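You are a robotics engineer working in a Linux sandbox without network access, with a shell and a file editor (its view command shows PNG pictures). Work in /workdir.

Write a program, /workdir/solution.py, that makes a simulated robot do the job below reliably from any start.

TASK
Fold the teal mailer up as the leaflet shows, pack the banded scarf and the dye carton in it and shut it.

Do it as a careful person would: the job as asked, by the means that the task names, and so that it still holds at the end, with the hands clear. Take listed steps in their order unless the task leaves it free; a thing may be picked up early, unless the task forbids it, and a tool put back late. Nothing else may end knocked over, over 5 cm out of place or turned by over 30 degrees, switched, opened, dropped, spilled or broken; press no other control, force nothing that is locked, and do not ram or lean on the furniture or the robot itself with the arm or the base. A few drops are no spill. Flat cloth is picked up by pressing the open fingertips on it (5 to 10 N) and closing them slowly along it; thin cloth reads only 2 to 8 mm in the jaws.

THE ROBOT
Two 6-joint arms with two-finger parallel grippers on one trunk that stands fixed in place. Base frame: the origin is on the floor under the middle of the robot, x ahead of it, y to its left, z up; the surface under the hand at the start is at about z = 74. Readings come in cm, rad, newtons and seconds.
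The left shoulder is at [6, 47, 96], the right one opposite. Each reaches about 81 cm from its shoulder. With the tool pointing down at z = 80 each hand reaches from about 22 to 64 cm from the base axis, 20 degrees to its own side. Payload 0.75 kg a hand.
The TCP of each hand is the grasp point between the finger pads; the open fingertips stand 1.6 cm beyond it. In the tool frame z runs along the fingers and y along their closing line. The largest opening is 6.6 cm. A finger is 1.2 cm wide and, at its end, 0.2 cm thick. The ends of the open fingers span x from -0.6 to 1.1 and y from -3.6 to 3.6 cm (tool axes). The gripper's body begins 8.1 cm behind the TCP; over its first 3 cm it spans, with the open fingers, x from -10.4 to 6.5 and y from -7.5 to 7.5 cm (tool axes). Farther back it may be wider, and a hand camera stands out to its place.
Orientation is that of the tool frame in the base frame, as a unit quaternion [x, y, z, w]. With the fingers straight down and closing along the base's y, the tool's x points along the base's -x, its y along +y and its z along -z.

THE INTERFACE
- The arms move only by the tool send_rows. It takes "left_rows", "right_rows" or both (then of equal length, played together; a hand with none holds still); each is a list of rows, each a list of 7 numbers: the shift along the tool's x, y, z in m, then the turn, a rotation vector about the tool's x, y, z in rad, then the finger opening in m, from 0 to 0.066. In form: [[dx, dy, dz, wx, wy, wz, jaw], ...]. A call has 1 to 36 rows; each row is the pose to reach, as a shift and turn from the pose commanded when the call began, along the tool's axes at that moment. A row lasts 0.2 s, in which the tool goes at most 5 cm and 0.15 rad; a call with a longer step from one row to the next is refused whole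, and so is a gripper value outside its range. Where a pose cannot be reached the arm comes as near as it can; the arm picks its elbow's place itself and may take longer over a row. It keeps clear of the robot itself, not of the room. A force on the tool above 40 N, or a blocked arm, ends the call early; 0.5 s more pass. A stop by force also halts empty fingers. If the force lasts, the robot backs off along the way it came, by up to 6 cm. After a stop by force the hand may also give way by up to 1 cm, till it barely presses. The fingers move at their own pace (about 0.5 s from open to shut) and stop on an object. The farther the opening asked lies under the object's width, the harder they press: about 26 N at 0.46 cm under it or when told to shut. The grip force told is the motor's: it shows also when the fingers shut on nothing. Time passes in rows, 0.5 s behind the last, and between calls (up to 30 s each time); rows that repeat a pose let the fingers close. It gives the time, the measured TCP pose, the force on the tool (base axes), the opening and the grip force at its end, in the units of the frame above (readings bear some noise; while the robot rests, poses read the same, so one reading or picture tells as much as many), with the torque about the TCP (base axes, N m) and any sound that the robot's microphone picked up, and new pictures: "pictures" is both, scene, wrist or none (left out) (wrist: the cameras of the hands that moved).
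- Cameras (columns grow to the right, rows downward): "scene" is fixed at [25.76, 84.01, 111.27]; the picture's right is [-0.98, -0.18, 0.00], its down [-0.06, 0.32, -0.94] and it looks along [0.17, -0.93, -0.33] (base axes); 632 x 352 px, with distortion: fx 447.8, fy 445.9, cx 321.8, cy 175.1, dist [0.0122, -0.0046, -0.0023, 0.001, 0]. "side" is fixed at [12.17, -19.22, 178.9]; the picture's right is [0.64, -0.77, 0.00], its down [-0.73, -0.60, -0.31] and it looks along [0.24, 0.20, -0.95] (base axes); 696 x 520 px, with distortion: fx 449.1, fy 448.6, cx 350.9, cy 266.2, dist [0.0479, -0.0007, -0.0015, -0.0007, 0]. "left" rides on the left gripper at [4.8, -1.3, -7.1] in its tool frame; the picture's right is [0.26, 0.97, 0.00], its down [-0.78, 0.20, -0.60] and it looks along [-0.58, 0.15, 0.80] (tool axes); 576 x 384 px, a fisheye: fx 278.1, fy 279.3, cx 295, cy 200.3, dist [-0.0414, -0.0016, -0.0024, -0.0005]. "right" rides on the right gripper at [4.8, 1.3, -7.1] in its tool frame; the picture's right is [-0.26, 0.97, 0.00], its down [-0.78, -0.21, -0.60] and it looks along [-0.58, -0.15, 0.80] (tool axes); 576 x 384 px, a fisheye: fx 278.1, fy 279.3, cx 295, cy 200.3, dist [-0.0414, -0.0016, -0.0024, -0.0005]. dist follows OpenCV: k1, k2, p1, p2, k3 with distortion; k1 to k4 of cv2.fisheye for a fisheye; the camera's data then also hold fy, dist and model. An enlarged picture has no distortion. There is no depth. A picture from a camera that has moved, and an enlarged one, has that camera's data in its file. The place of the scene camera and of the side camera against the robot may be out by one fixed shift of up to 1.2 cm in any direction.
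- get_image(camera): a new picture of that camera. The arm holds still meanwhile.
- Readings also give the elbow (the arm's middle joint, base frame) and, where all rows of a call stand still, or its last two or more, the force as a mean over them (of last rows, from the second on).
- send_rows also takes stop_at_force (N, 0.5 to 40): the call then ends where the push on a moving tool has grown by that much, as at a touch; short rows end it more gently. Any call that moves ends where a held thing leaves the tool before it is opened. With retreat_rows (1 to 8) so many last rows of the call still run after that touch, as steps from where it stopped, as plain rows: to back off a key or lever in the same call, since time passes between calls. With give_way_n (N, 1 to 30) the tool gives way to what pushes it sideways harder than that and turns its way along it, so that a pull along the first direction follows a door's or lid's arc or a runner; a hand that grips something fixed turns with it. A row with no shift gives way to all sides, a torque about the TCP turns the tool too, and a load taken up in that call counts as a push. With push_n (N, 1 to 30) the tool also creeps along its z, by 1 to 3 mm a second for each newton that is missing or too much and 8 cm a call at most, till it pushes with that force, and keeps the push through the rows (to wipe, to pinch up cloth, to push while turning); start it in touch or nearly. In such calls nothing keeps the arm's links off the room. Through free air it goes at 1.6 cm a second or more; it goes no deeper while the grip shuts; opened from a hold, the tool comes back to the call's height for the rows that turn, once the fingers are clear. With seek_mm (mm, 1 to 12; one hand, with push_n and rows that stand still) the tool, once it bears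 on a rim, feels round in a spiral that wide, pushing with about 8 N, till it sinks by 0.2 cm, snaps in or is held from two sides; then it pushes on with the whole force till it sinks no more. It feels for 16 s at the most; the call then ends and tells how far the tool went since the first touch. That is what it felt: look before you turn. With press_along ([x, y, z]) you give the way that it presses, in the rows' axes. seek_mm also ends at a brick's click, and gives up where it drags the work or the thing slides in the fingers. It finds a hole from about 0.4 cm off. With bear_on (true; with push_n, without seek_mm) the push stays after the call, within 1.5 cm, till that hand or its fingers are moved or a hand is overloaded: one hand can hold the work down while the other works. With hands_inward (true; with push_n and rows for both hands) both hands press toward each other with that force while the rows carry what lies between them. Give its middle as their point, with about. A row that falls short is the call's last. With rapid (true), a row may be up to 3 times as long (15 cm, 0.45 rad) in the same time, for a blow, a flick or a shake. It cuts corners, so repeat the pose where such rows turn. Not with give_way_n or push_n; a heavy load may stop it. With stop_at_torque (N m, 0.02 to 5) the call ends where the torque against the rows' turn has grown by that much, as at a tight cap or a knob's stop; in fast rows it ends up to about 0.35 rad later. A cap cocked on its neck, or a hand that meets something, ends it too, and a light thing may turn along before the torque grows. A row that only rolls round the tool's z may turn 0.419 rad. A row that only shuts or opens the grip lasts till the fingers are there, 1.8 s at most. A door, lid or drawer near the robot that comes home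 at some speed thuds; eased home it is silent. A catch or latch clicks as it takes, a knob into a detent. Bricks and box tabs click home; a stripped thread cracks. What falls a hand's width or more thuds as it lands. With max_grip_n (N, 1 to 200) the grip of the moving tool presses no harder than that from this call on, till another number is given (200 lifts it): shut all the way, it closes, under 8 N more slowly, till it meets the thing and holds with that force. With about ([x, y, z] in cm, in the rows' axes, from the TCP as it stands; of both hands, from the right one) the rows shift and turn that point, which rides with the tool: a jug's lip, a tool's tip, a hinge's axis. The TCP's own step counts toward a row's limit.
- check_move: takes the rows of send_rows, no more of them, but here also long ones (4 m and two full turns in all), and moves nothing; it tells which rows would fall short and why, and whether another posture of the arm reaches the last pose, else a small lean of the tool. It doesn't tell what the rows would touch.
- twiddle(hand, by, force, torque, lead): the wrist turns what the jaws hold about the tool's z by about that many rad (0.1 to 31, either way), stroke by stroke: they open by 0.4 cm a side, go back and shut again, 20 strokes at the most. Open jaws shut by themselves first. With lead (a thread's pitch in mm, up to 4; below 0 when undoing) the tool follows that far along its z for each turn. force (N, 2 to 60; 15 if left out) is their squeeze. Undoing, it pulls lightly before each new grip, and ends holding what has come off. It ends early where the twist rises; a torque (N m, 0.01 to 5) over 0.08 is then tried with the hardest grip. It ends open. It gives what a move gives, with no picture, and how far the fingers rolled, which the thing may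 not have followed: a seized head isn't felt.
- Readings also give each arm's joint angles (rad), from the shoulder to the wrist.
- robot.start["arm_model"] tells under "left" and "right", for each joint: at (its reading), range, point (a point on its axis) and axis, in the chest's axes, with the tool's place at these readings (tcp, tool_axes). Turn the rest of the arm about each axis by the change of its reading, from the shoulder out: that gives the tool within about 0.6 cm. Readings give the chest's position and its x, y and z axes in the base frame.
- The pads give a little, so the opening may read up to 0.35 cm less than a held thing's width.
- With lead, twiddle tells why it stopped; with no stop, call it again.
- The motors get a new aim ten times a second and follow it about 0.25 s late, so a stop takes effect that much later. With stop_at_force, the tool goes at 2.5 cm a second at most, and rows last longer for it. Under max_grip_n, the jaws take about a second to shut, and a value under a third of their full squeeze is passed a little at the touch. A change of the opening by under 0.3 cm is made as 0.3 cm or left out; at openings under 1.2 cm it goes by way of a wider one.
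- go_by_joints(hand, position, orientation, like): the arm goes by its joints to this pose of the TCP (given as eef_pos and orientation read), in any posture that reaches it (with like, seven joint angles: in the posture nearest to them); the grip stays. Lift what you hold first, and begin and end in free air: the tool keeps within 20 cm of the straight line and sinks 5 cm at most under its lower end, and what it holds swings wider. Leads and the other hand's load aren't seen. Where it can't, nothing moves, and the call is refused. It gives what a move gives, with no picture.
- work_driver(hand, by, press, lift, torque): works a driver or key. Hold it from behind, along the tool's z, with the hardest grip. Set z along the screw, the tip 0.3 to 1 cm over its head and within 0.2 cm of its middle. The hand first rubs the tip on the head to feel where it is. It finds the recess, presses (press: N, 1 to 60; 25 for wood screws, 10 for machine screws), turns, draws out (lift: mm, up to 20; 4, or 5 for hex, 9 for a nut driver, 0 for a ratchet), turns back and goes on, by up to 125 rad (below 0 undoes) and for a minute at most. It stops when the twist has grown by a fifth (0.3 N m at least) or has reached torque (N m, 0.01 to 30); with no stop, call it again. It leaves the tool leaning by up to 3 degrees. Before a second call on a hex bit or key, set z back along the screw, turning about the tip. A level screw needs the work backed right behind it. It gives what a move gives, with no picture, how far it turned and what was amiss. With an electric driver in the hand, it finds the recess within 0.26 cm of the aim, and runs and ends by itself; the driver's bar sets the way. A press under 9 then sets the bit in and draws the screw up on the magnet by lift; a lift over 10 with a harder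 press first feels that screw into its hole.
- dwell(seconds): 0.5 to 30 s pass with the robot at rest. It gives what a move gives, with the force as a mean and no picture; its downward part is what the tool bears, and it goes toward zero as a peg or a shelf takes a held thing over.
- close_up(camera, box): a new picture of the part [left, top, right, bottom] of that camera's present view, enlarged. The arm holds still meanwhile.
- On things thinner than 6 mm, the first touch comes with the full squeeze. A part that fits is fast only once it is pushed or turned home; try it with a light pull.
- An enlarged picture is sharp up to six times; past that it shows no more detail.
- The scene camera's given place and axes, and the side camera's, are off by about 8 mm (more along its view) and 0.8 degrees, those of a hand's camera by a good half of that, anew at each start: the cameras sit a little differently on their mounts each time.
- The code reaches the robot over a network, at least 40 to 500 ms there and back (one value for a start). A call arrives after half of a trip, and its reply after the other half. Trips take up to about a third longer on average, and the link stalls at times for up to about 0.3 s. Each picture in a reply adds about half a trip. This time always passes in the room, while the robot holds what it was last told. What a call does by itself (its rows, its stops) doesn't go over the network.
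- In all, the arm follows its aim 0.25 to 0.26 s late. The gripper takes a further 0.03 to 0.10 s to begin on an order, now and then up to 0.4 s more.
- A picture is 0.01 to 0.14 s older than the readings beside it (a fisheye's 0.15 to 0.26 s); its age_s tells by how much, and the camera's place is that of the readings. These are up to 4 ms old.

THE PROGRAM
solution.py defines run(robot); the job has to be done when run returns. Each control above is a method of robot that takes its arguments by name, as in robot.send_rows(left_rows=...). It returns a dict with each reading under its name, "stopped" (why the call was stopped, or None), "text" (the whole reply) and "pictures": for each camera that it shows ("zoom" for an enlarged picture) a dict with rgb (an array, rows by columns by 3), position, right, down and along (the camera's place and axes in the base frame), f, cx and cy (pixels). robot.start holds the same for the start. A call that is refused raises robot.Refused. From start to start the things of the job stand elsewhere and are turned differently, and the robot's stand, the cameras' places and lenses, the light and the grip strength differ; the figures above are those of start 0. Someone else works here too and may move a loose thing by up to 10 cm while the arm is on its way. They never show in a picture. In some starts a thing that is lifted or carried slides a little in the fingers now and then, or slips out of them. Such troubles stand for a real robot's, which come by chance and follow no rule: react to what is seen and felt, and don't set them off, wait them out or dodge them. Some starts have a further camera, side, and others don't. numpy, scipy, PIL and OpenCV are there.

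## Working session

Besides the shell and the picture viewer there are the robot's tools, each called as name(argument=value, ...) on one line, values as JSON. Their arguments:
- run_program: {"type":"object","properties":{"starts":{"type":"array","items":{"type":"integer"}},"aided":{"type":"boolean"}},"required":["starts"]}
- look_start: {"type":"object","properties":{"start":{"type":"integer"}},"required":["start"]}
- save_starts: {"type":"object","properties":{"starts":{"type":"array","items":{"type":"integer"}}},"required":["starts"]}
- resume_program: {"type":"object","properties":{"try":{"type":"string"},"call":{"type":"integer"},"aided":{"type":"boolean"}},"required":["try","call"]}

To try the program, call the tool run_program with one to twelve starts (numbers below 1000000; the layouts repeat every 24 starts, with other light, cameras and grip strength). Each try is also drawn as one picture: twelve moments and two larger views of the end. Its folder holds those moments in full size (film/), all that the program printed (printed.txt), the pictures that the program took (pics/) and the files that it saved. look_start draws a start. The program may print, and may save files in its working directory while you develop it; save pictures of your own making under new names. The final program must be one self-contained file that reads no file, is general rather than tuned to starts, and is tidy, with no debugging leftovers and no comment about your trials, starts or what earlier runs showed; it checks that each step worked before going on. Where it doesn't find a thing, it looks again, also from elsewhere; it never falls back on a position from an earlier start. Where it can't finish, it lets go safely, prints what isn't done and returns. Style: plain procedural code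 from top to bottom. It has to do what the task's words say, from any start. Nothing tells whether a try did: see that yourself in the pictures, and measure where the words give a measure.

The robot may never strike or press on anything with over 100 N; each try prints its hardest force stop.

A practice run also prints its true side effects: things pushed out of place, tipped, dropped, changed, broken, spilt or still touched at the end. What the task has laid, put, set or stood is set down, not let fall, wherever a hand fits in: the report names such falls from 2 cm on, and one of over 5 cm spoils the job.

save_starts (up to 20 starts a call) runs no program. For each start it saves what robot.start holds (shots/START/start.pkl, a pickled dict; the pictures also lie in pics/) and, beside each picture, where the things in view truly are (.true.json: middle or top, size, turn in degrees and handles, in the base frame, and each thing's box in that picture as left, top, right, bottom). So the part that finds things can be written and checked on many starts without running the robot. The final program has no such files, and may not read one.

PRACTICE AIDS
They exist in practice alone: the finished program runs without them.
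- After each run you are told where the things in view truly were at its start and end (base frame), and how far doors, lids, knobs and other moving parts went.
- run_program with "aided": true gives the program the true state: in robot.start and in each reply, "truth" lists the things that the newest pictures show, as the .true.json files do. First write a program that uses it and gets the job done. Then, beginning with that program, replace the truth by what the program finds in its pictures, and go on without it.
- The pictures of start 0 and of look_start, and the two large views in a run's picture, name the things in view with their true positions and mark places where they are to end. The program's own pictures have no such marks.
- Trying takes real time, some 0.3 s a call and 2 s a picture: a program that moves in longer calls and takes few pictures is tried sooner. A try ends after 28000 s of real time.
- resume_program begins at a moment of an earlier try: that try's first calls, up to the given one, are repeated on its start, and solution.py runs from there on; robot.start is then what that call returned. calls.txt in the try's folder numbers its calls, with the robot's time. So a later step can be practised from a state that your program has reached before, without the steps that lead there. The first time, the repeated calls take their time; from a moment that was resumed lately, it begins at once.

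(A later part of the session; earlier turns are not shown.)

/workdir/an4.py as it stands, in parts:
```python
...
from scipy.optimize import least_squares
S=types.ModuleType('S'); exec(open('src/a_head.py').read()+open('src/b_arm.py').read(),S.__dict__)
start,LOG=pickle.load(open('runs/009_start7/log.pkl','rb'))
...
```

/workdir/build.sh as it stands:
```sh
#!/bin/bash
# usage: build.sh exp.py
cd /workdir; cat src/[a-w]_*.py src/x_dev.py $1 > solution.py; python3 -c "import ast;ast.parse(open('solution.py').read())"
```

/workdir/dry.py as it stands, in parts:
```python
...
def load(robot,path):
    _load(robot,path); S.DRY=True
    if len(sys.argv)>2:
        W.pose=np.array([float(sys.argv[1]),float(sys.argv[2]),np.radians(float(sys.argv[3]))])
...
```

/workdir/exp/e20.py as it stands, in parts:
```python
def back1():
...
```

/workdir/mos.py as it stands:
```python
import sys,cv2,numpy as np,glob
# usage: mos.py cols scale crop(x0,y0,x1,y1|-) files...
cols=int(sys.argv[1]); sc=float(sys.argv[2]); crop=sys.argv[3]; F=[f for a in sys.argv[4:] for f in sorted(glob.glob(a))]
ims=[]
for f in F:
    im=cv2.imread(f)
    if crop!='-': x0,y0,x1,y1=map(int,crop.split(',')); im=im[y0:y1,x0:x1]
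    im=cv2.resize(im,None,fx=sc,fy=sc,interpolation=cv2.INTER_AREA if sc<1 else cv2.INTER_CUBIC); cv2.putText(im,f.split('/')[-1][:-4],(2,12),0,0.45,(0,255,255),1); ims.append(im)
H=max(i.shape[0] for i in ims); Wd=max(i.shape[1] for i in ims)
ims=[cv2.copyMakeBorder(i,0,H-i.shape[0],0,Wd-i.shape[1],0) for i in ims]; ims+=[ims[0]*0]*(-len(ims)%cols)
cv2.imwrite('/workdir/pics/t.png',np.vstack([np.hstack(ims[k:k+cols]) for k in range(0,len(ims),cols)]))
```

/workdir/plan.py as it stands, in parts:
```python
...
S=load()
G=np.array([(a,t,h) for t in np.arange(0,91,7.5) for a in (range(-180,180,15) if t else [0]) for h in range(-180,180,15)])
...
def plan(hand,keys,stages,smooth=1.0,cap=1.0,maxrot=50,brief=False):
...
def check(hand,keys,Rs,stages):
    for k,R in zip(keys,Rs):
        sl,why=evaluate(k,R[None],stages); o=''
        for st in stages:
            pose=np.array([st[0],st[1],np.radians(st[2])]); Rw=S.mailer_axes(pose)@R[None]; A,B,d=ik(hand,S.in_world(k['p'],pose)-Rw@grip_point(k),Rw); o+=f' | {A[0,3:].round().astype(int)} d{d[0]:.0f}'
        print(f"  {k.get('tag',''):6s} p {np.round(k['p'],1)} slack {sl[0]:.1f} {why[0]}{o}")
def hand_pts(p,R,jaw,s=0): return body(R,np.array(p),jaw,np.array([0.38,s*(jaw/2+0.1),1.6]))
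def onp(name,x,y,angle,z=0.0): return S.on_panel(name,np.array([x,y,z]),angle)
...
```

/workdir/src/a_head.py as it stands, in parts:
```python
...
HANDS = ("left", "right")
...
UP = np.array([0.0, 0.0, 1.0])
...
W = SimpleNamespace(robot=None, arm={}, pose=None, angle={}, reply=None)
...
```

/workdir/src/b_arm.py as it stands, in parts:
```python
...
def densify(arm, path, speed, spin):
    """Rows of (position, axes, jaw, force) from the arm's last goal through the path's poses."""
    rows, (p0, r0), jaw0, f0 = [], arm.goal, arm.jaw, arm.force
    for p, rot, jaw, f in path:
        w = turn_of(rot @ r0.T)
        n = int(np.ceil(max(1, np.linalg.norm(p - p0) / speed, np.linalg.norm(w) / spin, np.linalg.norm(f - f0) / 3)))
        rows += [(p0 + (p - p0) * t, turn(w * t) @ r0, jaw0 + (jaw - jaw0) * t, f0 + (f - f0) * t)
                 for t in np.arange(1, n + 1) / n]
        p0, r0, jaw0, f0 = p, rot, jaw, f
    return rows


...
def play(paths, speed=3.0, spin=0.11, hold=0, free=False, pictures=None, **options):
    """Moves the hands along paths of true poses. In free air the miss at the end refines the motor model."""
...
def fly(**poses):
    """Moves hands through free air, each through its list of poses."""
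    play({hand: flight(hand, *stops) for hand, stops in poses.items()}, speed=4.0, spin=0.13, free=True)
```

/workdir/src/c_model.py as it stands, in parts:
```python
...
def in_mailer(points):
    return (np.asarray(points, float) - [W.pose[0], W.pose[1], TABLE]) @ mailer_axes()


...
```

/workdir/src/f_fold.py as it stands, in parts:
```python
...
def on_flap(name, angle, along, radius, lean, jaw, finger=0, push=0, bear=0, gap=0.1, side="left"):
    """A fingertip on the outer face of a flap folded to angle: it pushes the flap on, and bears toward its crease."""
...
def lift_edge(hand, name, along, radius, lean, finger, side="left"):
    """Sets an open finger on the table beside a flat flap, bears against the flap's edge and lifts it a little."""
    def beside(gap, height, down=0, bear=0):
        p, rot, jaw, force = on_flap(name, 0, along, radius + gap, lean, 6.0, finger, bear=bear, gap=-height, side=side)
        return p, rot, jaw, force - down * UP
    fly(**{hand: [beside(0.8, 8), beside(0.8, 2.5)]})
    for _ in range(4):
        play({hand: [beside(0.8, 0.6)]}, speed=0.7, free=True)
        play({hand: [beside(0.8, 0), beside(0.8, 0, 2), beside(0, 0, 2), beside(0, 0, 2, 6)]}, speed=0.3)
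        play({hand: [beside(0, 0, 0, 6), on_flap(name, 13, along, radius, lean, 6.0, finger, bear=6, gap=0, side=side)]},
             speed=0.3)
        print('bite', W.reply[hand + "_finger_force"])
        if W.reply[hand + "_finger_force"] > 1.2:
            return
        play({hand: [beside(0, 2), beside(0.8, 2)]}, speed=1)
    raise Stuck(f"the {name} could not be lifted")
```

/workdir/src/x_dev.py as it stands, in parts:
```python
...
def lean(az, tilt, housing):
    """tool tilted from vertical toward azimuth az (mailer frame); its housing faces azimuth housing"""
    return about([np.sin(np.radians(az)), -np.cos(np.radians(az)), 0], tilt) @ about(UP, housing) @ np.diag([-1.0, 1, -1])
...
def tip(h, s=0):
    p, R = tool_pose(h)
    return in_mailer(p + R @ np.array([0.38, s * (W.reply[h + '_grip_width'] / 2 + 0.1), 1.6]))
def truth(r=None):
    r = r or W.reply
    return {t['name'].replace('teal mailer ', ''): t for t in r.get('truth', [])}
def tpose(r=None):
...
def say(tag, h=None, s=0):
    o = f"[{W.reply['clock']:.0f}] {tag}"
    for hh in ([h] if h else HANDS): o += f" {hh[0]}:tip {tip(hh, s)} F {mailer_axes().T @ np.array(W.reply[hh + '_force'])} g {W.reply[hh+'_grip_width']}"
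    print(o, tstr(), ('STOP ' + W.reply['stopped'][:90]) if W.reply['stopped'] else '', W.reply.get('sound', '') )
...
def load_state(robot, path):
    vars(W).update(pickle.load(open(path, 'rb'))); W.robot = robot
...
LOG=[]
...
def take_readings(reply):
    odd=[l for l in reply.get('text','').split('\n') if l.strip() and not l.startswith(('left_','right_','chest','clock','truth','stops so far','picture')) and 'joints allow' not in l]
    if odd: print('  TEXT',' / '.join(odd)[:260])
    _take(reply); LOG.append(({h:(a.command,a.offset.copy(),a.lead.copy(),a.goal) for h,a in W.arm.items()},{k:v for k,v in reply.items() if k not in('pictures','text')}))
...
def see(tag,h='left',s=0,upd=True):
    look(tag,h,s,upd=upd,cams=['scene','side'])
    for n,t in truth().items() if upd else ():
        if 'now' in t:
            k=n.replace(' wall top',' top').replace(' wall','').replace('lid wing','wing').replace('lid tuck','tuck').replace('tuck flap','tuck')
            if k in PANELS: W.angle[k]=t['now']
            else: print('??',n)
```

resume_program(try="029_start7", call=37, aided=true)

```text
start 7: the program crashed; ended at 126 s after 31 calls; force stops 1, the hardest at 40 N; side effects: order box is still touched; picture: runs/033_start7/film.png
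truly, at the start (base frame, cm): teal mailer middle [35.8, 9.8, 74.1], turned -86.0 degrees; banded scarf middle [40.0, -25.9, 75.8], turned 88.0 degrees; teal mailer inside top [36.2, 9.9, 74.3], turned -86.0 degrees; dye carton middle [49.9, -26.9, 75.8], turned 79.0 degrees; teal mailer left outer wall middle [34.9, 22.3, 74.1], turned to -0.0 degrees (shut 90.0, open 0.0); teal mailer left back ear middle [43.6, 21.9, 74.1], turned to 0.0 degrees (shut 90.0, open 0.0); teal mailer back wall middle [44.6, 10.5, 74.1], turned to -0.0 degrees (shut 90.0, open 0.0); teal mailer left wall top middle [34.6, 25.8, 74.1], turned to 0.0 degrees (shut 90.0, open 0.0); teal mailer left front ear middle [26.3, 20.6, 74.1], turned to -0.0 degrees (shut 90.0, open 0.0); teal mailer front wall middle [27.1, 9.2, 74.1], turned to 0.0 degrees (shut 90.0, open 0.0); teal mailer left inner wall middle [34.4, 29.2, 74.1], turned to 0.0 degrees (shut 90.0, open 0.0); teal mailer left lid wing middle [52.5, 21.6, 74.1], turned to 0.0 degrees (shut 90.0, open 0.0); teal mailer lid middle [53.2, 11.1, 74.1], turned to -0.0 degrees (shut 90.0, open 0.0); goods board middle [45.0, -26.4, 74.4], turned 84.0 degrees; teal mailer right back ear middle [45.3, -1.0, 74.1], turned to 0.0 degrees (shut 90.0, open 0.0); teal mailer right outer wall middle [36.7, -2.6, 74.1], turned to -0.0 degrees (shut 90.0, open 0.0)
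truly, at the end (base frame, cm): teal mailer middle [40.8, 9.7, 74.1], turned -82.0 degrees; banded scarf middle [40.0, -25.9, 75.8], turned 88.0 degrees; teal mailer inside top [41.2, 9.8, 74.3], turned -82.0 degrees; dye carton middle [49.9, -26.9, 75.8], turned 79.0 degrees; teal mailer back wall middle [48.8, 10.8, 76.2], turned to 40.5 degrees (shut 90.0, open 0.0); teal mailer front wall middle [32.1, 8.5, 74.2], turned to 1.2 degrees (shut 90.0, open 0.0); teal mailer right front ear middle [33.8, -2.9, 74.3], turned to 1.1 degrees (shut 90.0, open 0.0); teal mailer right outer wall middle [42.5, -2.7, 74.2], turned to 0.0 degrees (shut 90.0, open 0.0); teal mailer right back ear middle [50.3, -0.6, 76.1], turned to 0.1 degrees (shut 90.0, open 0.0); teal mailer left outer wall middle [39.1, 22.1, 74.2], turned to 0.0 degrees (shut 90.0, open 0.0); teal mailer left back ear middle [46.8, 22.1, 76.5], turned to 12.0 degrees (shut 90.0, open 0.0); teal mailer lid middle [55.3, 11.7, 81.8], turned to -0.1 degrees (shut 90.0, open 0.0); teal mailer right wall top middle [43.0, -6.1, 74.2], turned to -0.0 degrees (shut 90.0, open 0.0); teal mailer left front ear middle [30.6, 19.9, 74.2], turned to 0.0 degrees (shut 90.0, open 0.0); teal mailer left wall top middle [38.6, 25.5, 74.2], turned to -0.0 degrees (shut 90.0, open 0.0); teal mailer right lid wing middle [56.8, 1.3, 81.8], turned to 0.0 degrees (shut 90.0, open 0.0)
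truly, parts that move: teal mailer left outer wall turns from 90 (shut) to 0 (open) degrees: -0 at the start, -0 to 0.4 on the way, 0 at the end; teal mailer left back ear turns from 90 (shut) to 0 (open) degrees: 0 at the start, 0 to 12.3 on the way, 12 at the end; teal mailer back wall turns from 90 (shut) to 0 (open) degrees: -0 at the start, -0 to 44.7 on the way, 40.5 at the end; teal mailer left wall top turns from 90 (shut) to 0 (open) degrees: 0 at the start, 0 to 0 on the way, -0 at the end; teal mailer left front ear turns from 90 (shut) to 0 (open) degrees: -0 at the start, -0 to -0 on the way, 0 at the end; teal mailer front wall turns from 90 (shut) to 0 (open) degrees: 0 at the start, 0 to 1.2 on the way, 1.2 at the end; teal mailer left inner wall turns from 90 (shut) to 0 (open) degrees: 0 at the start, 0 to 0 on the way, 0 at the end; teal mailer left lid wing turns from 90 (shut) to 0 (open) degrees: 0 at the start, -0.8 to 0 on the way, -0.8 at the end
[92] dragged gf 25.6 l:tip [-0.04  3.61  3.54] F [-0.18 -1.09 -6.5 ] g 0.0 bw=41 lbe=12 llw=-1 rfe=1 | M [ 0.35 -0.63  0.1 ] yaw -0 tilt 0  
  TEXT stopped in row 4 (left hand): the force on the tool passed its limit at 40 N (the readings are from after the stop); the commanded pose is now the measured one
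bite 0.1
resync right [-0.33 -0.25 -0.47]
bite 0.0
bite 0.1
bite 0.2
Traceback (most recent call last):
  File "solution.py", line 674, in run
    front1(); save_state('front1'); front2(); save_state('front2'); back2(); save_state('back2')
    ~~~~~~^^
  File "solution.py", line 645, in front1
    lift_edge(h,'front',7,6.2,L,1)
    ~~~~~~~~~^^^^^^^^^^^^^^^^^^^^^
  File "solution.py", line 504, in lift_edge
    raise Stuck(f"the {name} could not be lifted")
<run_path>.Stuck: the front could not be lifted
```

```bash
cd /workdir && python3 - <<'E'
s=open('src/f_fold.py').read()
s=s.replace("[beside(0.8, 0), beside(0.8, 0, 2), beside(0, 0, 2), beside(0, 0, 2, 6)]}, speed=0.3)","[beside(0.7, 0, 1), beside(0, 0, 1), beside(0, 0, 1, 6)]}, speed=0.15)\n        say('set',hand,finger)")
s=s.replace("beside(0.8, ","beside(0.7, ")
open('src/f_fold.py','w').write(s)
s=open('src/b_arm.py').read()
s=s.replace("""        n = int(np.ceil(max(1, np.linalg.norm(p - p0) / speed, np.linalg.norm(w) / spin, np.linalg.norm(f - f0) / 3)))
""","""        n = int(np.ceil(max(1, np.linalg.norm(p - p0) / speed, np.linalg.norm(w) / spin, np.linalg.norm(f - f0) / speed / 4)))
""")
open('src/b_arm.py','w').write(s)
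E
./build.sh exp/e20.py
```

```text
(no output)
```

resume_program(try="029_start7", call=37, aided=true)

```text
start 7: the program ran to its end; ended at 176 s after 57 calls; force stops 0; side effects: order box right inner is still touched; picture: runs/034_start7/film.png
truly, at the start (base frame, cm): teal mailer middle [35.8, 9.8, 74.1], turned -86.0 degrees; banded scarf middle [40.0, -25.9, 75.8], turned 88.0 degrees; teal mailer inside top [36.2, 9.9, 74.3], turned -86.0 degrees; dye carton middle [49.9, -26.9, 75.8], turned 79.0 degrees; teal mailer left outer wall middle [34.9, 22.3, 74.1], turned to -0.0 degrees (shut 90.0, open 0.0); teal mailer left back ear middle [43.6, 21.9, 74.1], turned to 0.0 degrees (shut 90.0, open 0.0); teal mailer back wall middle [44.6, 10.5, 74.1], turned to -0.0 degrees (shut 90.0, open 0.0); teal mailer left wall top middle [34.6, 25.8, 74.1], turned to 0.0 degrees (shut 90.0, open 0.0); teal mailer left front ear middle [26.3, 20.6, 74.1], turned to -0.0 degrees (shut 90.0, open 0.0); teal mailer front wall middle [27.1, 9.2, 74.1], turned to 0.0 degrees (shut 90.0, open 0.0); teal mailer left inner wall middle [34.4, 29.2, 74.1], turned to 0.0 degrees (shut 90.0, open 0.0); teal mailer left lid wing middle [52.5, 21.6, 74.1], turned to 0.0 degrees (shut 90.0, open 0.0); teal mailer lid middle [53.2, 11.1, 74.1], turned to -0.0 degrees (shut 90.0, open 0.0); goods board middle [45.0, -26.4, 74.4], turned 84.0 degrees; teal mailer right back ear middle [45.3, -1.0, 74.1], turned to 0.0 degrees (shut 90.0, open 0.0); teal mailer right outer wall middle [36.7, -2.6, 74.1], turned to -0.0 degrees (shut 90.0, open 0.0)
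truly, at the end (base frame, cm): teal mailer middle [39.1, 9.6, 74.2], turned -84.0 degrees; banded scarf middle [40.0, -25.9, 75.8], turned 88.0 degrees; teal mailer inside top [39.5, 9.6, 74.3], turned -84.0 degrees; dye carton middle [49.9, -26.9, 75.8], turned 79.0 degrees; teal mailer right inner wall middle [41.2, -9.7, 74.1], turned to 0.8 degrees (shut 90.0, open 0.0); teal mailer right wall top middle [40.8, -6.3, 74.1], turned to -0.7 degrees (shut 90.0, open 0.0); teal mailer right outer wall middle [40.5, -2.8, 74.2], turned to -0.0 degrees (shut 90.0, open 0.0); teal mailer right back ear middle [46.6, -1.1, 77.1], turned to -6.2 degrees (shut 90.0, open 0.0); teal mailer left inner wall middle [37.0, 28.9, 74.3], turned to 0.5 degrees (shut 90.0, open 0.0); teal mailer left back ear middle [44.0, 21.7, 77.1], turned to -2.7 degrees (shut 90.0, open 0.0); teal mailer left wall top middle [37.4, 25.5, 74.2], turned to 1.0 degrees (shut 90.0, open 0.0); teal mailer left lid wing middle [45.1, 20.8, 85.9], turned to -0.8 degrees (shut 90.0, open 0.0); teal mailer right front ear middle [31.7, -2.8, 74.2], turned to 1.1 degrees (shut 90.0, open 0.0); teal mailer left outer wall middle [37.7, 22.0, 74.2], turned to 0.1 degrees (shut 90.0, open 0.0); teal mailer right lid wing middle [47.3, -0.1, 85.9], turned to 0.0 degrees (shut 90.0, open 0.0); goods board middle [45.0, -26.4, 74.4], turned 84.0 degrees
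truly, parts that move: teal mailer left outer wall turns from 90 (shut) to 0 (open) degrees: -0 at the start, -3.9 to 0.2 on the way, 0.1 at the end; teal mailer left back ear turns from 90 (shut) to 0 (open) degrees: 0 at the start, -20.2 to 12.3 on the way, -2.7 at the end; teal mailer back wall turns from 90 (shut) to 0 (open) degrees: -0 at the start, -0 to 145.1 on the way, 145.1 at the end; teal mailer left wall top turns from 90 (shut) to 0 (open) degrees: 0 at the start, 0 to 2.5 on the way, 1 at the end; teal mailer left front ear turns from 90 (shut) to 0 (open) degrees: -0 at the start, -0 to -0 on the way, 0 at the end; teal mailer front wall turns from 90 (shut) to 0 (open) degrees: 0 at the start, 0 to 6.2 on the way, 0.2 at the end; teal mailer left inner wall turns from 90 (shut) to 0 (open) degrees: 0 at the start, 0 to 0.5 on the way, 0.5 at the end; teal mailer left lid wing turns from 90 (shut) to 0 (open) degrees: 0 at the start, -0.8 to 0 on the way, -0.8 at the end
[92] dragged gf 25.6 l:tip [-0.06  3.7   3.57] F [-1.23 -1.71 -6.6 ] g 0.0 bw=41 lbe=12 llw=-1 rfe=1 | M [ 0.35 -0.73  0.1 ] yaw -0 tilt 0  
[105] set r:tip [  6.98 -11.92   0.15] F [  9.74 -15.26   7.8 ] g 6.14 bw=41 lbe=12 rfe=1 | M [0.21 0.19 0.1 ] yaw 0 tilt 0  
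bite 3.9
[110] f gf 0.1 r:tip [ 7.06 -8.57  5.14] F [11.14 -9.13  0.7 ] g 5.98 bw=41 lbe=12 rfe=1 | M [0.22 0.29 0.1 ] yaw 0 tilt 0  
[113] front1 gf 0.0 r:tip [11.45 -9.11  9.51] F [-11.94   7.58  -4.4 ] g 5.98 bw=41 lbe=12 rfe=1 | M [0.22 0.29 0.1 ] yaw 0 tilt 0  
STATE front1 clock 116.7
[132] held gf 0.3 r:tip [18.02  0.01  0.51] F [  8.67 -14.09  27.  ] g 6.6 bw=41 lbe=12 rfe=1 | M [-0.09  0.11  0.2 ] yaw 1 tilt 0  
[140] f gf 0.0 l:tip [-0.7  -4.45  4.28] F [-9.68 -6.09  1.7 ] g 6.01 bw=41 lbe=12 rfe=1 | M [0.  0.  0.2] yaw -0 tilt 0  
[143] f gf 0.1 l:tip [-0.38 -1.52  1.47] F [-7.55 -4.35  4.1 ] g 6.01 bw=41 lbe=12 rfe=1 | M [0.  0.  0.2] yaw -0 tilt 0  
[151] front2 gf 0.2 l:tip [-0.09 -5.05 10.07] F [-0.18  0.21 -6.6 ] g 6.01 bw=41 lbe=12 rfe=1 riw=1 | M [-0.1   0.01  0.2 ] yaw -0 tilt 0  
STATE front2 clock 154.6
[163] b gf 0.0 l:tip [-7.81  4.    4.  ] F [-2.77 -0.89  5.3 ] g 6.6 bw=115 lbe=12 llw=-1 low=-4 lwt=2 rfe=1 riw=1 row=1 rwt=-1 | M [-0.02 -0.2   0.3 ] yaw 1 tilt 1  
[165] b gf 0.1 l:tip [-7.88  2.39  2.86] F [ 1.78 20.93 11.9 ] g 6.6 bw=141 lbe=-8 llw=-1 lwt=1 rbe=-8 riw=1 rwt=-1 | M [-0.04 -0.5   0.1 ] yaw 2 tilt 0  
[176] back2 gf 0.1 l:tip [-19.9    4.68   6.71] F [ 0.67 10.18 -8.4 ] g 6.6 lbe=-3 llw=-1 lwt=1 rbe=-6 rfe=1 riw=1 rwt=-1 | M [-0.05 -0.6   0.2 ] yaw 2 tilt 0  
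STATE back2 clock 175.8
```

```bash
cd /workdir && cat > exp/e21.py <<'E'
def fw(): return truth().get('front wall',{}).get('now')
def upd():
    if 'teal mailer' in truth():
        p=tpose(); p[2]=W.pose[2]+(p[2]-W.pose[2]+np.pi/2)%np.pi-np.pi/2; o=f' M{in_mailer([*p[:2],74])[:2]} {np.degrees(p[2]-W.pose[2]):.1f}'; W.pose[:]=p; return o
    return ''
def trial(L,bear,X=7):
    h='right'; f=1; o=''
    def st(): t=tip(h,f); return f" ({t[1]:.2f},{t[2]:.2f} gf{W.reply[h+'_finger_force']:.1f} F{np.linalg.norm(W.reply['right_force']):.0f}/{np.linalg.norm(W.reply['left_force']):.0f}) {fw()}"
    def B(gap,height,d=0,b=0):
        p,rot,jaw,force=on_flap('front',0,X,6.2+gap,L,6.0,f,bear=b,gap=-height); return p,rot,jaw,force-d*UP
    fly(right=[B(0.7,2)]); play({h:[B(0.7,0.6)]},speed=0.7,free=True)
    play({h:[B(0.7,0,1),B(0,0,1),B(0,0,1,bear)]},speed=0.2,pictures='wrist'); o+=st()
    for a in (9,15,20):
        play({h:[on_flap('front',a,X,6.2,L,6.0,f,bear=bear,gap=0)]},speed=0.25,pictures='wrist'); o+=st()
    play({h:[on_flap('front',20,X,6.5,L,6.0,f,gap=0),on_flap('front',20,X,7.4,L,6.0,f,gap=0)]},speed=0.7,pictures='both')
    print(L,bear,o,'rest',fw(),upd())
def run(robot):
  try:
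    st,L=pickle.load(open('/workdir/runs/031_start7/log.pkl','rb'))
    load_state(robot,'/workdir/runs/029_start7/back1.state'); take_readings(robot.start)
    a,r=[x for x in L if abs(x[1]['clock']-robot.start['clock'])<0.05][-1]
    for h in HANDS: W.arm[h].command,_,W.arm[h].lead,W.arm[h].goal=a[h]
    W.arm['left'].jaw=0; W.arm['left'].force=-9*UP; W.arm['right'].jaw=6.0
    see('x','right',1); W.angle['front']=0
    for bear in (6,8,10):
        for L in ((155,15,192),(140,18,192),(140,18,170)): trial(L,bear)
  finally: pickle.dump((robot.start,LOG),open('log.pkl','wb'))
E
./build.sh exp/e21.py
```

```text
(no output)
```

resume_program(try="031_start7", call=53, aided=true)

```text
start 7: the program ran to its end; ended at 218 s after 65 calls; force stops 1, the hardest at 40 N; side effects: order box front is still touched; picture: runs/035_start7/film.png
truly, at the start (base frame, cm): teal mailer middle [35.8, 9.8, 74.1], turned -86.0 degrees; banded scarf middle [40.0, -25.9, 75.8], turned 88.0 degrees; teal mailer inside top [36.2, 9.9, 74.3], turned -86.0 degrees; dye carton middle [49.9, -26.9, 75.8], turned 79.0 degrees; teal mailer left outer wall middle [34.9, 22.3, 74.1], turned to -0.0 degrees (shut 90.0, open 0.0); teal mailer left back ear middle [43.6, 21.9, 74.1], turned to 0.0 degrees (shut 90.0, open 0.0); teal mailer back wall middle [44.6, 10.5, 74.1], turned to -0.0 degrees (shut 90.0, open 0.0); teal mailer left wall top middle [34.6, 25.8, 74.1], turned to 0.0 degrees (shut 90.0, open 0.0); teal mailer left front ear middle [26.3, 20.6, 74.1], turned to -0.0 degrees (shut 90.0, open 0.0); teal mailer front wall middle [27.1, 9.2, 74.1], turned to 0.0 degrees (shut 90.0, open 0.0); teal mailer left inner wall middle [34.4, 29.2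, 74.1], turned to 0.0 degrees (shut 90.0, open 0.0); teal mailer left lid wing middle [52.5, 21.6, 74.1], turned to 0.0 degrees (shut 90.0, open 0.0); teal mailer lid middle [53.2, 11.1, 74.1], turned to -0.0 degrees (shut 90.0, open 0.0); goods board middle [45.0, -26.4, 74.4], turned 84.0 degrees; teal mailer right back ear middle [45.3, -1.0, 74.1], turned to 0.0 degrees (shut 90.0, open 0.0); teal mailer right outer wall middle [36.7, -2.6, 74.1], turned to -0.0 degrees (shut 90.0, open 0.0)
truly, at the end (base frame, cm): teal mailer middle [47.6, 12.9, 74.2], turned -48.0 degrees; banded scarf middle [40.0, -25.9, 75.8], turned 88.0 degrees; teal mailer inside top [47.9, 13.1, 74.3], turned -48.0 degrees; dye carton middle [49.9, -26.9, 75.8], turned 79.0 degrees; teal mailer front wall middle [41.1, 7.0, 74.2], turned to -0.0 degrees (shut 90.0, open 0.0); teal mailer right front ear middle [48.8, -1.5, 74.2], turned to 1.0 degrees (shut 90.0, open 0.0); teal mailer left front ear middle [33.5, 15.6, 74.2], turned to 0.0 degrees (shut 90.0, open 0.0); teal mailer right outer wall middle [55.9, 3.6, 74.2], turned to 0.0 degrees (shut 90.0, open 0.0); teal mailer left outer wall middle [39.2, 22.2, 74.2], turned to 0.0 degrees (shut 90.0, open 0.0); teal mailer right wall top middle [58.3, 1.0, 74.2], turned to -0.0 degrees (shut 90.0, open 0.0); teal mailer back wall middle [53.6, 18.3, 76.2], turned to 40.1 degrees (shut 90.0, open 0.0); teal mailer left wall top middle [36.9, 24.8, 74.2], turned to -0.0 degrees (shut 90.0, open 0.0); teal mailer right inner wall middle [60.6, -1.6, 74.2], turned to -0.0 degrees (shut 90.0, open 0.0); teal mailer left back ear middle [45.6, 26.5, 76.5], turned to 11.9 degrees (shut 90.0, open 0.0); teal mailer right back ear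 middle [61.2, 9.6, 76.1], turned to 0.1 degrees (shut 90.0, open 0.0); teal mailer left inner wall middle [34.6, 27.3, 74.2], turned to -0.0 degrees (shut 90.0, open 0.0)
truly, parts that move: teal mailer left outer wall turns from 90 (shut) to 0 (open) degrees: -0 at the start, -0 to 0.5 on the way, 0 at the end; teal mailer left back ear turns from 90 (shut) to 0 (open) degrees: 0 at the start, 0 to 12.1 on the way, 11.9 at the end; teal mailer back wall turns from 90 (shut) to 0 (open) degrees: -0 at the start, -0 to 41.7 on the way, 40.1 at the end; teal mailer left wall top turns from 90 (shut) to 0 (open) degrees: 0 at the start, -0.1 to 0 on the way, -0 at the end; teal mailer left front ear turns from 90 (shut) to 0 (open) degrees: -0 at the start, -0 to -0 on the way, 0 at the end; teal mailer front wall turns from 90 (shut) to 0 (open) degrees: 0 at the start, 0 to 0.1 on the way, -0 at the end; teal mailer left inner wall turns from 90 (shut) to 0 (open) degrees: 0 at the start, 0 to 0 on the way, -0 at the end; teal mailer left lid wing turns from 90 (shut) to 0 (open) degrees: 0 at the start, 0 to 0 on the way, 0 at the end
[100] x gf 0.1 r:tip [ 7.68 -9.35  0.55] F [-1.8   1.44  3.1 ] g 5.98 bw=42 lbe=12 rfe=1 | M [0.65 3.36 0.1 ] yaw -0 tilt 0  
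  TEXT stopped in row 3 (left hand): the force on the tool passed its limit at 40 N (the readings are from after the stop); the commanded pose is now the measured one
(155, 15, 192) 6  (-12.04,0.15 gf5.3 F23/22) 0.0 (-11.62,0.25 gf0.0 F4/2) 0.1 (-10.85,0.99 gf0.0 F14/1) 0.0 (-10.36,1.56 gf0.1 F8/2) 0.0 rest 0.0  M[0.14 0.59] 2.2
resync right [-0.26 -0.16 -0.51]
(140, 18, 192) 6  (-10.35,0.32 gf0.3 F8/1) -0.0 (-10.11,1.42 gf0.1 F8/1) -0.0 (-10.01,1.96 gf0.1 F9/1) -0.0 (-10.17,2.11 gf0.0 F7/1) -0.0 rest -0.0  M[0.05 1.4 ] 4.7
(140, 18, 170) 6  (-10.63,0.33 gf0.6 F10/0) -0.0 (-10.14,1.74 gf0.0 F13/2) -0.0 (-10.20,2.13 gf0.0 F8/0) -0.0 (-10.10,2.49 gf0.1 F12/1) -0.0 rest -0.0  M[-0.09  1.14] 3.1
(155, 15, 192) 8  (-10.10,0.31 gf0.1 F15/1) 0.0 (-9.60,1.58 gf0.1 F9/1) 0.0 (-9.65,1.91 gf0.0 F8/1) 0.0 (-9.66,2.24 gf0.1 F7/1) 0.0 rest 0.0  M[0.05 1.43] 6.4
(140, 18, 192) 8  (-10.12,0.62 gf0.0 F13/1) 0.1 (-9.71,1.81 gf0.0 F10/1) 0.1 (-9.67,2.25 gf0.1 F13/1) 0.1 (-9.85,2.37 gf0.0 F7/1) 0.1 rest 0.1  M[-0.03  1.08] 4.5
(140, 18, 170) 8  (-10.54,0.44 gf0.1 F11/1) -0.0 (-9.97,1.87 gf0.1 F9/1) -0.0 (-10.20,2.00 gf0.1 F7/1) -0.0 (-10.25,2.24 gf0.1 F8/0) -0.0 rest -0.0  M[-0.07  1.03] 3.8
(155, 15, 192) 10  (-10.06,0.55 gf0.0 F6/0) 0.1 (-9.67,1.87 gf0.0 F9/0) 0.1 (-9.85,2.25 gf0.0 F6/1) 0.1 (-9.97,2.35 gf0.1 F7/1) 0.1 rest 0.1  M[-0.05  0.94] 4.7
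(140, 18, 192) 10  (-10.30,0.47 gf0.0 F5/1) -0.0 (-10.26,1.88 gf0.0 F6/1) -0.0 (-10.12,2.22 gf0.1 F10/2) -0.0 (-10.28,2.41 gf0.1 F6/1) -0.0 rest -0.0  M[-0.17  0.83] 5.0
(140, 18, 170) 10  (-10.54,0.47 gf0.5 F5/1) -0.0 (-10.02,2.28 gf0.0 F19/1) -0.0 (-10.27,2.23 gf0.0 F7/1) -0.0 (-10.32,2.38 gf0.0 F7/2) -0.0 rest -0.0  M[-0.24  0.83] 3.3
```

```bash
cd /workdir && python3 mos.py 2 1.15 - runs/032_start7/pics/079_scene.png runs/032_start7/pics/079_right.png runs/032_start7/film/08*.png runs/032_start7/pics/074_side.png
```

```text
(no output)
```

View /workdir/pics/t.png

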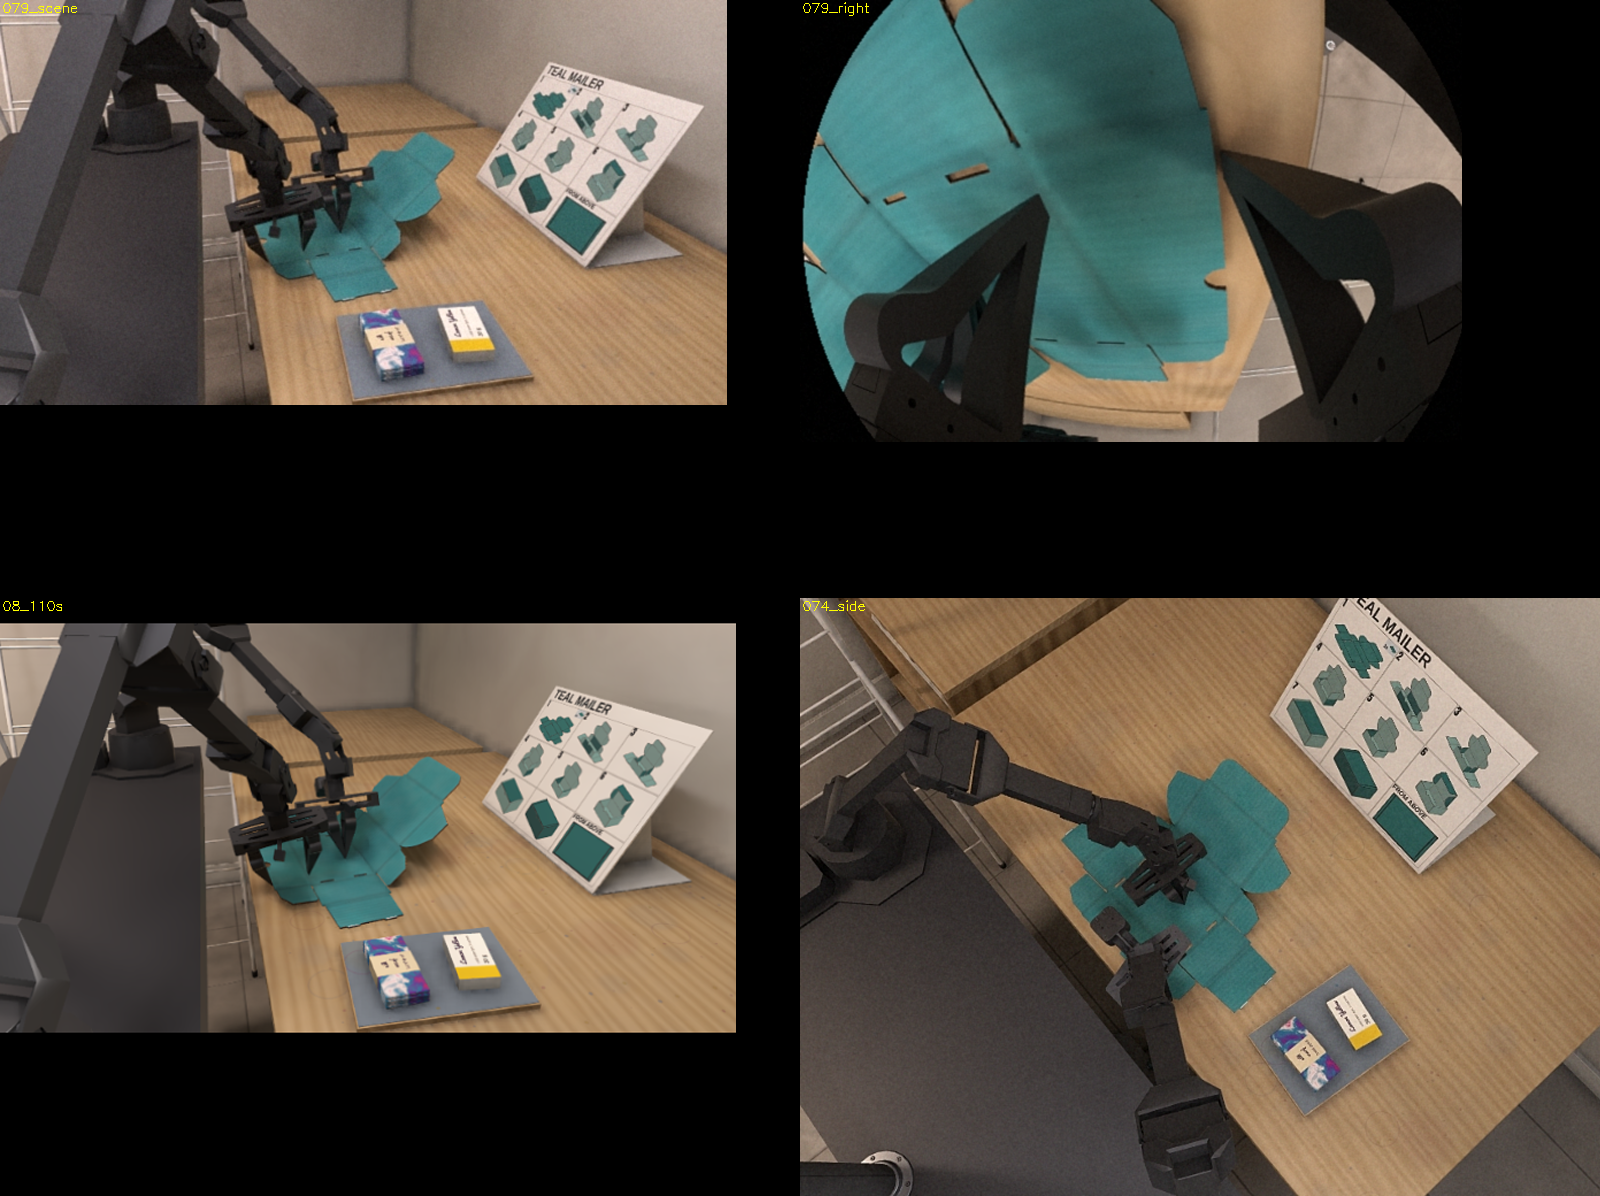

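```bash
cd /workdir && cat > p2.py <<'E'
from plan import *
ST=[(34.5,10,-90),(34.5,20.5,-90)]
def H(hand,tag,ps,keys,ST,jaw=0,cap=2.0):
  print(tag)
  for p in ps:
    for lo,hi in ((45,135),(-45,45),(-135,-45),(135,181)):
      plan(hand,[dict(p=np.array([*p,0.3]),jaw=jaw,both=True,angle=a,cons=lambda R,G:(G[:,1]<50)&(G[:,2]>=lo)&(G[:,2]<hi),other=o) for a,o in keys],ST,smooth=100,cap=cap,brief=True)
print('front ear lift')
for l in ((0,5,90),(-60,12,80),(-70,16,80)):
  check('left',[dict(tag=str(l),p=np.array((-14.9,-8.3,0)),jaw=6,s=1,angle={})],[S.lean(*l)],ST)
print('front page')
for s in (1,-1):
  keys=[]
  for a,x,r in ((0,-15.2,3.8),(0,-9.6,4.8),(10,-8,5.0),(25,-7.3,5.4),(45,-7,5.6),(65,-7,5.6),(85,-7,5.6)):
    an={'front':a if a else 2,'left front ear':12}
    keys.append(dict(tag=str(a),p=onp('front',x,-5.65-r,an,-0.1) if a else np.array([x,-5.65-r,0.12]),jaw=6.6,s=s,angle=an,cons=lambda R,G:(G[:,1]>40)&(abs(G[:,0])<80)))
  plan('left',keys,ST,smooth=0.5)
print('front 2')
keys=[]
for a,r in ((35,6.6),(65,5.9),(90,5.4),(120,5.3),(152,5.3)):
    an={'front':a+(6 if a<40 else 0),'left front ear':12}
    keys.append(dict(tag=str(a),p=onp('front',0,-5.65-r,{'front':a},-0.1),jaw=6,s=-1,angle=an))
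check('left',keys,[S.lean(90,t,0) for t in (10,15,20,20,20)],ST)
H('right','front ear holder',((6.5,-4.5),(6.5,-7)),[({},hand_pts((-14,-8,0),S.lean(0,9,90),6,1))],ST)
H('right','back ear holder',((6.5,4.5),(6.5,7.5)),[({'front':88},hand_pts((-14,8,0),S.lean(0,9,90),6,1))],ST)
E
time python3 p2.py
```

```text
front ear lift
  (0, 5, 90) p [-14.9  -8.3   0. ] slack -0.4 f-/front | [ 8 26 42] d31 | [13 20 20] d24
  (-60, 12, 80) p [-14.9  -8.3   0. ] slack -0.2 f-/front | [20 36 17] d33 | [19 32  0] d27
  (-70, 16, 80) p [-14.9  -8.3   0. ] slack -0.2 f-/front | [21 42 15] d35 | [19 38  0] d29
front page
  0      p [-15.2  -9.4   0.1] lean(-75.0, 45.0, -60.0) slack 0.8 f-/table q456 [  30   67 -147] [  18   66 -156]
  0      p [ -9.6 -10.4   0.1] lean(-75.0, 45.0, -60.0) slack 0.8 f-/table q456 [  35   67 -142] [  25   65 -152]
  10     p [ -8.  -10.6   0.8] lean(-75.0, 45.0, -60.0) slack 1.1 f-/bench q456 [  36   68 -140] [  27   66 -150]
  25     p [ -7.3 -10.6   2.2] lean(-75.0, 45.0, -60.0) slack 1.1 f-/bench q456 [  36   70 -138] [  27   68 -148]
  45     p [-7.  -9.8  3.9] lean(-75.0, 45.0, -60.0) slack 2.0 f-/bench q456 [  35   73 -136] [  27   71 -146]
  65     p [-7.  -8.2  5.1] lean(-75.0, 45.0, -60.0) slack 3.5 f-/bench q456 [  34   76 -134] [  25   75 -145]
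  85     p [-7.  -6.4  5.7] lean(-75.0, 45.0, -60.0) slack 5.4 f-/bench q456 [  33   79 -133] [  24   78 -144]
  0      p [-15.2  -9.4   0.1] lean(-75.0, 45.0, -150.0) slack 1.2 f+/bench q456 [ 33  69 128] [ 23  67 118]
  0      p [ -9.6 -10.4   0.1] lean(-75.0, 45.0, -150.0) slack 0.2 f+/bench q456 [ 38  69 134] [ 29  67 123]
  10     p [ -8.  -10.6   0.8] lean(-75.0, 52.5, -135.0) slack 1.1 rail/lo q456 [ 41  78 149] [ 32  75 139]
  25     p [ -7.3 -10.6   2.2] lean(-75.0, 52.5, -135.0) slack 1.5 f+/bench q456 [ 41  79 151] [ 33  77 140]
  45     p [-7.  -9.8  3.9] lean(-75.0, 52.5, -135.0) slack 2.3 f+/bench q456 [ 40  82 153] [ 32  80 142]
  65     p [-7.  -8.2  5.1] lean(-75.0, 52.5, -135.0) slack 4.0 f+/bench q456 [ 39  85 155] [ 31  84 144]
  85     p [-7.  -6.4  5.7] lean(-75.0, 52.5, -135.0) slack 4.2 f-/lfe q456 [ 38  88 156] [ 30  87 145]
front 2
  35     p [  0.  -11.2   3.7] slack 0.5 f-/bench | [-13  44 -15] d41 | [-16  33 -19] d32
  65     p [ 0.  -8.4  5.4] slack 3.2 f-/bench | [-19  45 -12] d42 | [-23  34 -15] d32
  90     p [ 0.  -5.9  5.6] slack 3.9 rail/bench | [-26  44  -8] d42 | [-31  33  -9] d33
  120    p [ 0.  -3.2  4.9] slack 5.5 rail/bench | [-26  43 -11] d43 | [-31  32 -13] d34
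  152    p [ 0.  -1.1  2.9] slack 6.7 rail/bench | [-26  41 -13] d44 | [-32  29 -13] d35
front ear holder
         p [ 6.5 -4.5  0.3] lean(-180.0, 22.5, 45.0) slack 3.3 rail/bench q456 [21 33 89] [ 12  51 104]
         p [ 6.5 -4.5  0.3] lean(-180.0, 22.5, -15.0) slack 2.7 rail/bench q456 [ 21  32 149] [ 12  50 164]
         p [ 6.5 -4.5  0.3] lean(-180.0, 22.5, -135.0) slack 3.6 housing/bench q456 [ 20  33 -89] [ 12  52 -75]
         p [ 6.5 -4.5  0.3] lean(-180.0, 22.5, 135.0) slack 3.9 rail/bench q456 [20 33  0] [12 52 15]
         p [ 6.5 -7.   0.3] lean(-180.0, 22.5, 105.0) slack 2.2 cam/bench q456 [20 31 32] [11 48 47]
         p [ 6.5 -7.   0.3] lean(-150.0, 30.0, -15.0) slack 3.1 rail/bench q456 [ 41  43 133] [ 30  57 153]
         p [ 6.5 -7.   0.3] lean(-165.0, 22.5, -135.0) slack 2.2 rail/bench q456 [ 26  37 -92] [ 17  55 -76]
         p [ 6.5 -7.   0.3] lean(-165.0, 22.5, 135.0) slack 2.8 rail/bench q456 [26 38 -3] [17 56 13]
back ear holder
         p [6.5 4.5 0.3] lean(165.0, 37.5, 120.0) slack 2.1 cam/table q456 [ 49  19 -21] [20 31 14]
         p [6.5 4.5 0.3] lean(-180.0, 37.5, -30.0) slack 0.9 housing/ri q456 [ 53  30 126] [ 32  41 156]
         p [6.5 4.5 0.3] lean(165.0, 37.5, -120.0) slack 1.5 housing/front q456 [  50   18 -142] [  20   30 -105]
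         p [6.5 4.5 0.3] lean(165.0, 37.5, 135.0) slack 1.4 rail/front q456 [ 49  19 -36] [20 31  0]
         p [6.5 7.5 0.3] lean(150.0, 37.5, 120.0) slack 2.0 cam/table q456 [20 13  5] [ 1 32 28]
         p [6.5 7.5 0.3] lean(165.0, 45.0, 30.0) slack -0.3 housing/table q456 [81 19 35] [38 23 85]
         p [6.5 7.5 0.3] lean(165.0, 45.0, -135.0) slack 0.2 rail/ri q456 [  80   19 -159] [  36   23 -108]
         p [6.5 7.5 0.3] lean(150.0, 37.5, 165.0) slack 2.1 cam/table q456 [ 19  13 -39] [  1  32 -16]
real	0m6.162s
user	0m6.159s
sys	0m0.453s
```

```bash
cd /workdir && cat > p2.py <<'E'
from plan import *
ST=[(34.5,10,-90),(34.5,20.5,-90)]
for s in (1,-1):
  for azr in ((-30,-10),(-10,30)):
    print('front page',s,azr)
    keys=[]
    for a,x,r in ((0,-15.2,3.8),(0,-9.6,4.8),(10,-8,5.0),(25,-7.3,5.4),(45,-7,5.6),(65,-7,5.6),(85,-7,5.6)):
      an={'front':a if a else 2,'left front ear':12}
      keys.append(dict(tag=str(a),p=onp('front',x,-5.65-r,an,-0.1) if a else np.array([x,-5.65-r,0.12]),jaw=6.6,s=s,angle=an,cons=lambda R,G,a=a:(G[:,1]>50)&(G[:,0]>=azr[0])&(G[:,0]<=(azr[1] if a<20 else 60))&(R[:,2,1]*s<-0.5)))
    plan('left',keys,ST,smooth=0.5)
E
time python3 p2.py
```

```text
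front page 1 (-30, -10)
  0      p [-15.2  -9.4   0.1] lean(-30.0, 52.5, 60.0) slack 1.3 f+/li q456 [ 68  57 -72] [ 50  61 -77]
  0      p [ -9.6 -10.4   0.1] lean(-30.0, 60.0, 60.0) slack -0.4 f+/lfe q456 [ 78  62 -74] [ 60  65 -80]
  10     p [ -8.  -10.6   0.8] lean(-30.0, 52.5, 75.0) slack -0.2 f+/lfe q456 [ 77  55 -49] [ 63  58 -58]
  25     p [ -7.3 -10.6   2.2] lean(-30.0, 52.5, 90.0) slack 0.6 f+/lfe q456 [ 75  55 -30] [ 63  59 -40]
  45     p [-7.  -9.8  3.9] lean(-30.0, 52.5, 105.0) slack 1.0 f+/lfe q456 [ 71  57 -11] [ 60  61 -20]
  65     p [-7.  -8.2  5.1] lean(-30.0, 52.5, 105.0) slack 0.9 f+/lfe q456 [68 59 -7] [ 58  64 -17]
  85     p [-7.  -6.4  5.7] lean(-30.0, 52.5, 90.0) slack 1.2 f+/lfe q456 [ 66  60 -19] [ 56  66 -29]
front page 1 (-10, 30)
  0      p [-15.2  -9.4   0.1] lean(0.0, 52.5, 105.0) slack 0.8 cam/bench q456 [105  51 -70] [ 77  53 -72]
  0      p [ -9.6 -10.4   0.1] lean(0.0, 52.5, 105.0) slack -0.4 f+/lfe q456 [118  49 -68] [ 95  52 -75]
  10     p [ -8.  -10.6   0.8] lean(0.0, 60.0, 120.0) slack -0.6 f+/lfe q456 [119  58 -57] [ 95  60 -63]
  25     p [ -7.3 -10.6   2.2] lean(0.0, 52.5, 105.0) slack -0.4 f+/lfe q456 [118  46 -61] [ 98  52 -68]
  45     p [-7.  -9.8  3.9] lean(0.0, 52.5, 90.0) slack -0.2 f+/lfe q456 [115  43 -70] [ 95  51 -76]
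  65     p [-7.  -8.2  5.1] lean(15.0, 52.5, 90.0) slack 0.5 f+/lfe q456 [139  38 -91] [115  47 -93]
  85     p [-7.  -6.4  5.7] lean(15.0, 52.5, 75.0) slack 1.1 f+/lfe q456 [ 136   37 -103] [ 112   47 -105]
front page -1 (-30, -10)
  0      p [-15.2  -9.4   0.1] lean(-15.0, 52.5, -75.0) slack 0.3 f-/table q456 [ 84  53 133] [ 62  56 130]
  0      p [ -9.6 -10.4   0.1] lean(-15.0, 52.5, -60.0) slack -0.4 f-/lfe q456 [ 93  51 152] [ 75  54 145]
  10     p [ -8.  -10.6   0.8] lean(-30.0, 52.5, -105.0) slack -0.4 housing/bench q456 [ 77  54 130] [ 63  58 121]
  25     p [ -7.3 -10.6   2.2] lean(-30.0, 52.5, -90.0) slack 0.6 f-/lfe q456 [ 75  55 149] [ 63  59 140]
  45     p [-7.  -9.8  3.9] lean(-30.0, 52.5, -90.0) slack 0.8 f-/lfe q456 [ 72  56 154] [ 61  61 144]
  65     p [-7.  -8.2  5.1] lean(-30.0, 52.5, -90.0) slack 0.8 f-/lfe q456 [ 69  58 158] [ 58  63 148]
  85     p [-7.  -6.4  5.7] lean(-30.0, 52.5, -90.0) slack 1.1 f-/lfe q456 [ 66  60 160] [ 56  65 151]
front page -1 (-10, 30)
  0      p [-15.2  -9.4   0.1] lean(0.0, 52.5, -60.0) slack 0.1 housing/bench q456 [105  51 125] [ 77  53 123]
  0      p [ -9.6 -10.4   0.1] lean(0.0, 52.5, -60.0) slack -0.5 f-/lfe q456 [118  49 127] [ 95  52 120]
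  10     p [ -8.  -10.6   0.8] lean(0.0, 52.5, -60.0) slack -0.5 f-/lfe q456 [119  48 130] [ 98  52 123]
  25     p [ -7.3 -10.6   2.2] lean(0.0, 60.0, -45.0) slack -0.4 f-/lfe q456 [118  57 142] [ 95  60 136]
  45     p [-7.  -9.8  3.9] lean(0.0, 52.5, -45.0) slack -0.2 f-/lfe q456 [111  44 156] [ 92  51 150]
  65     p [-7.  -8.2  5.1] lean(15.0, 52.5, -45.0) slack 0.3 rail/bench q456 [134  39 136] [110  48 134]
  85     p [-7.  -6.4  5.7] lean(15.0, 52.5, -30.0) slack 1.8 f-/lfe q456 [126  38 156] [104  47 154]
real	0m1.846s
user	0m1.930s
sys	0m0.168s
```

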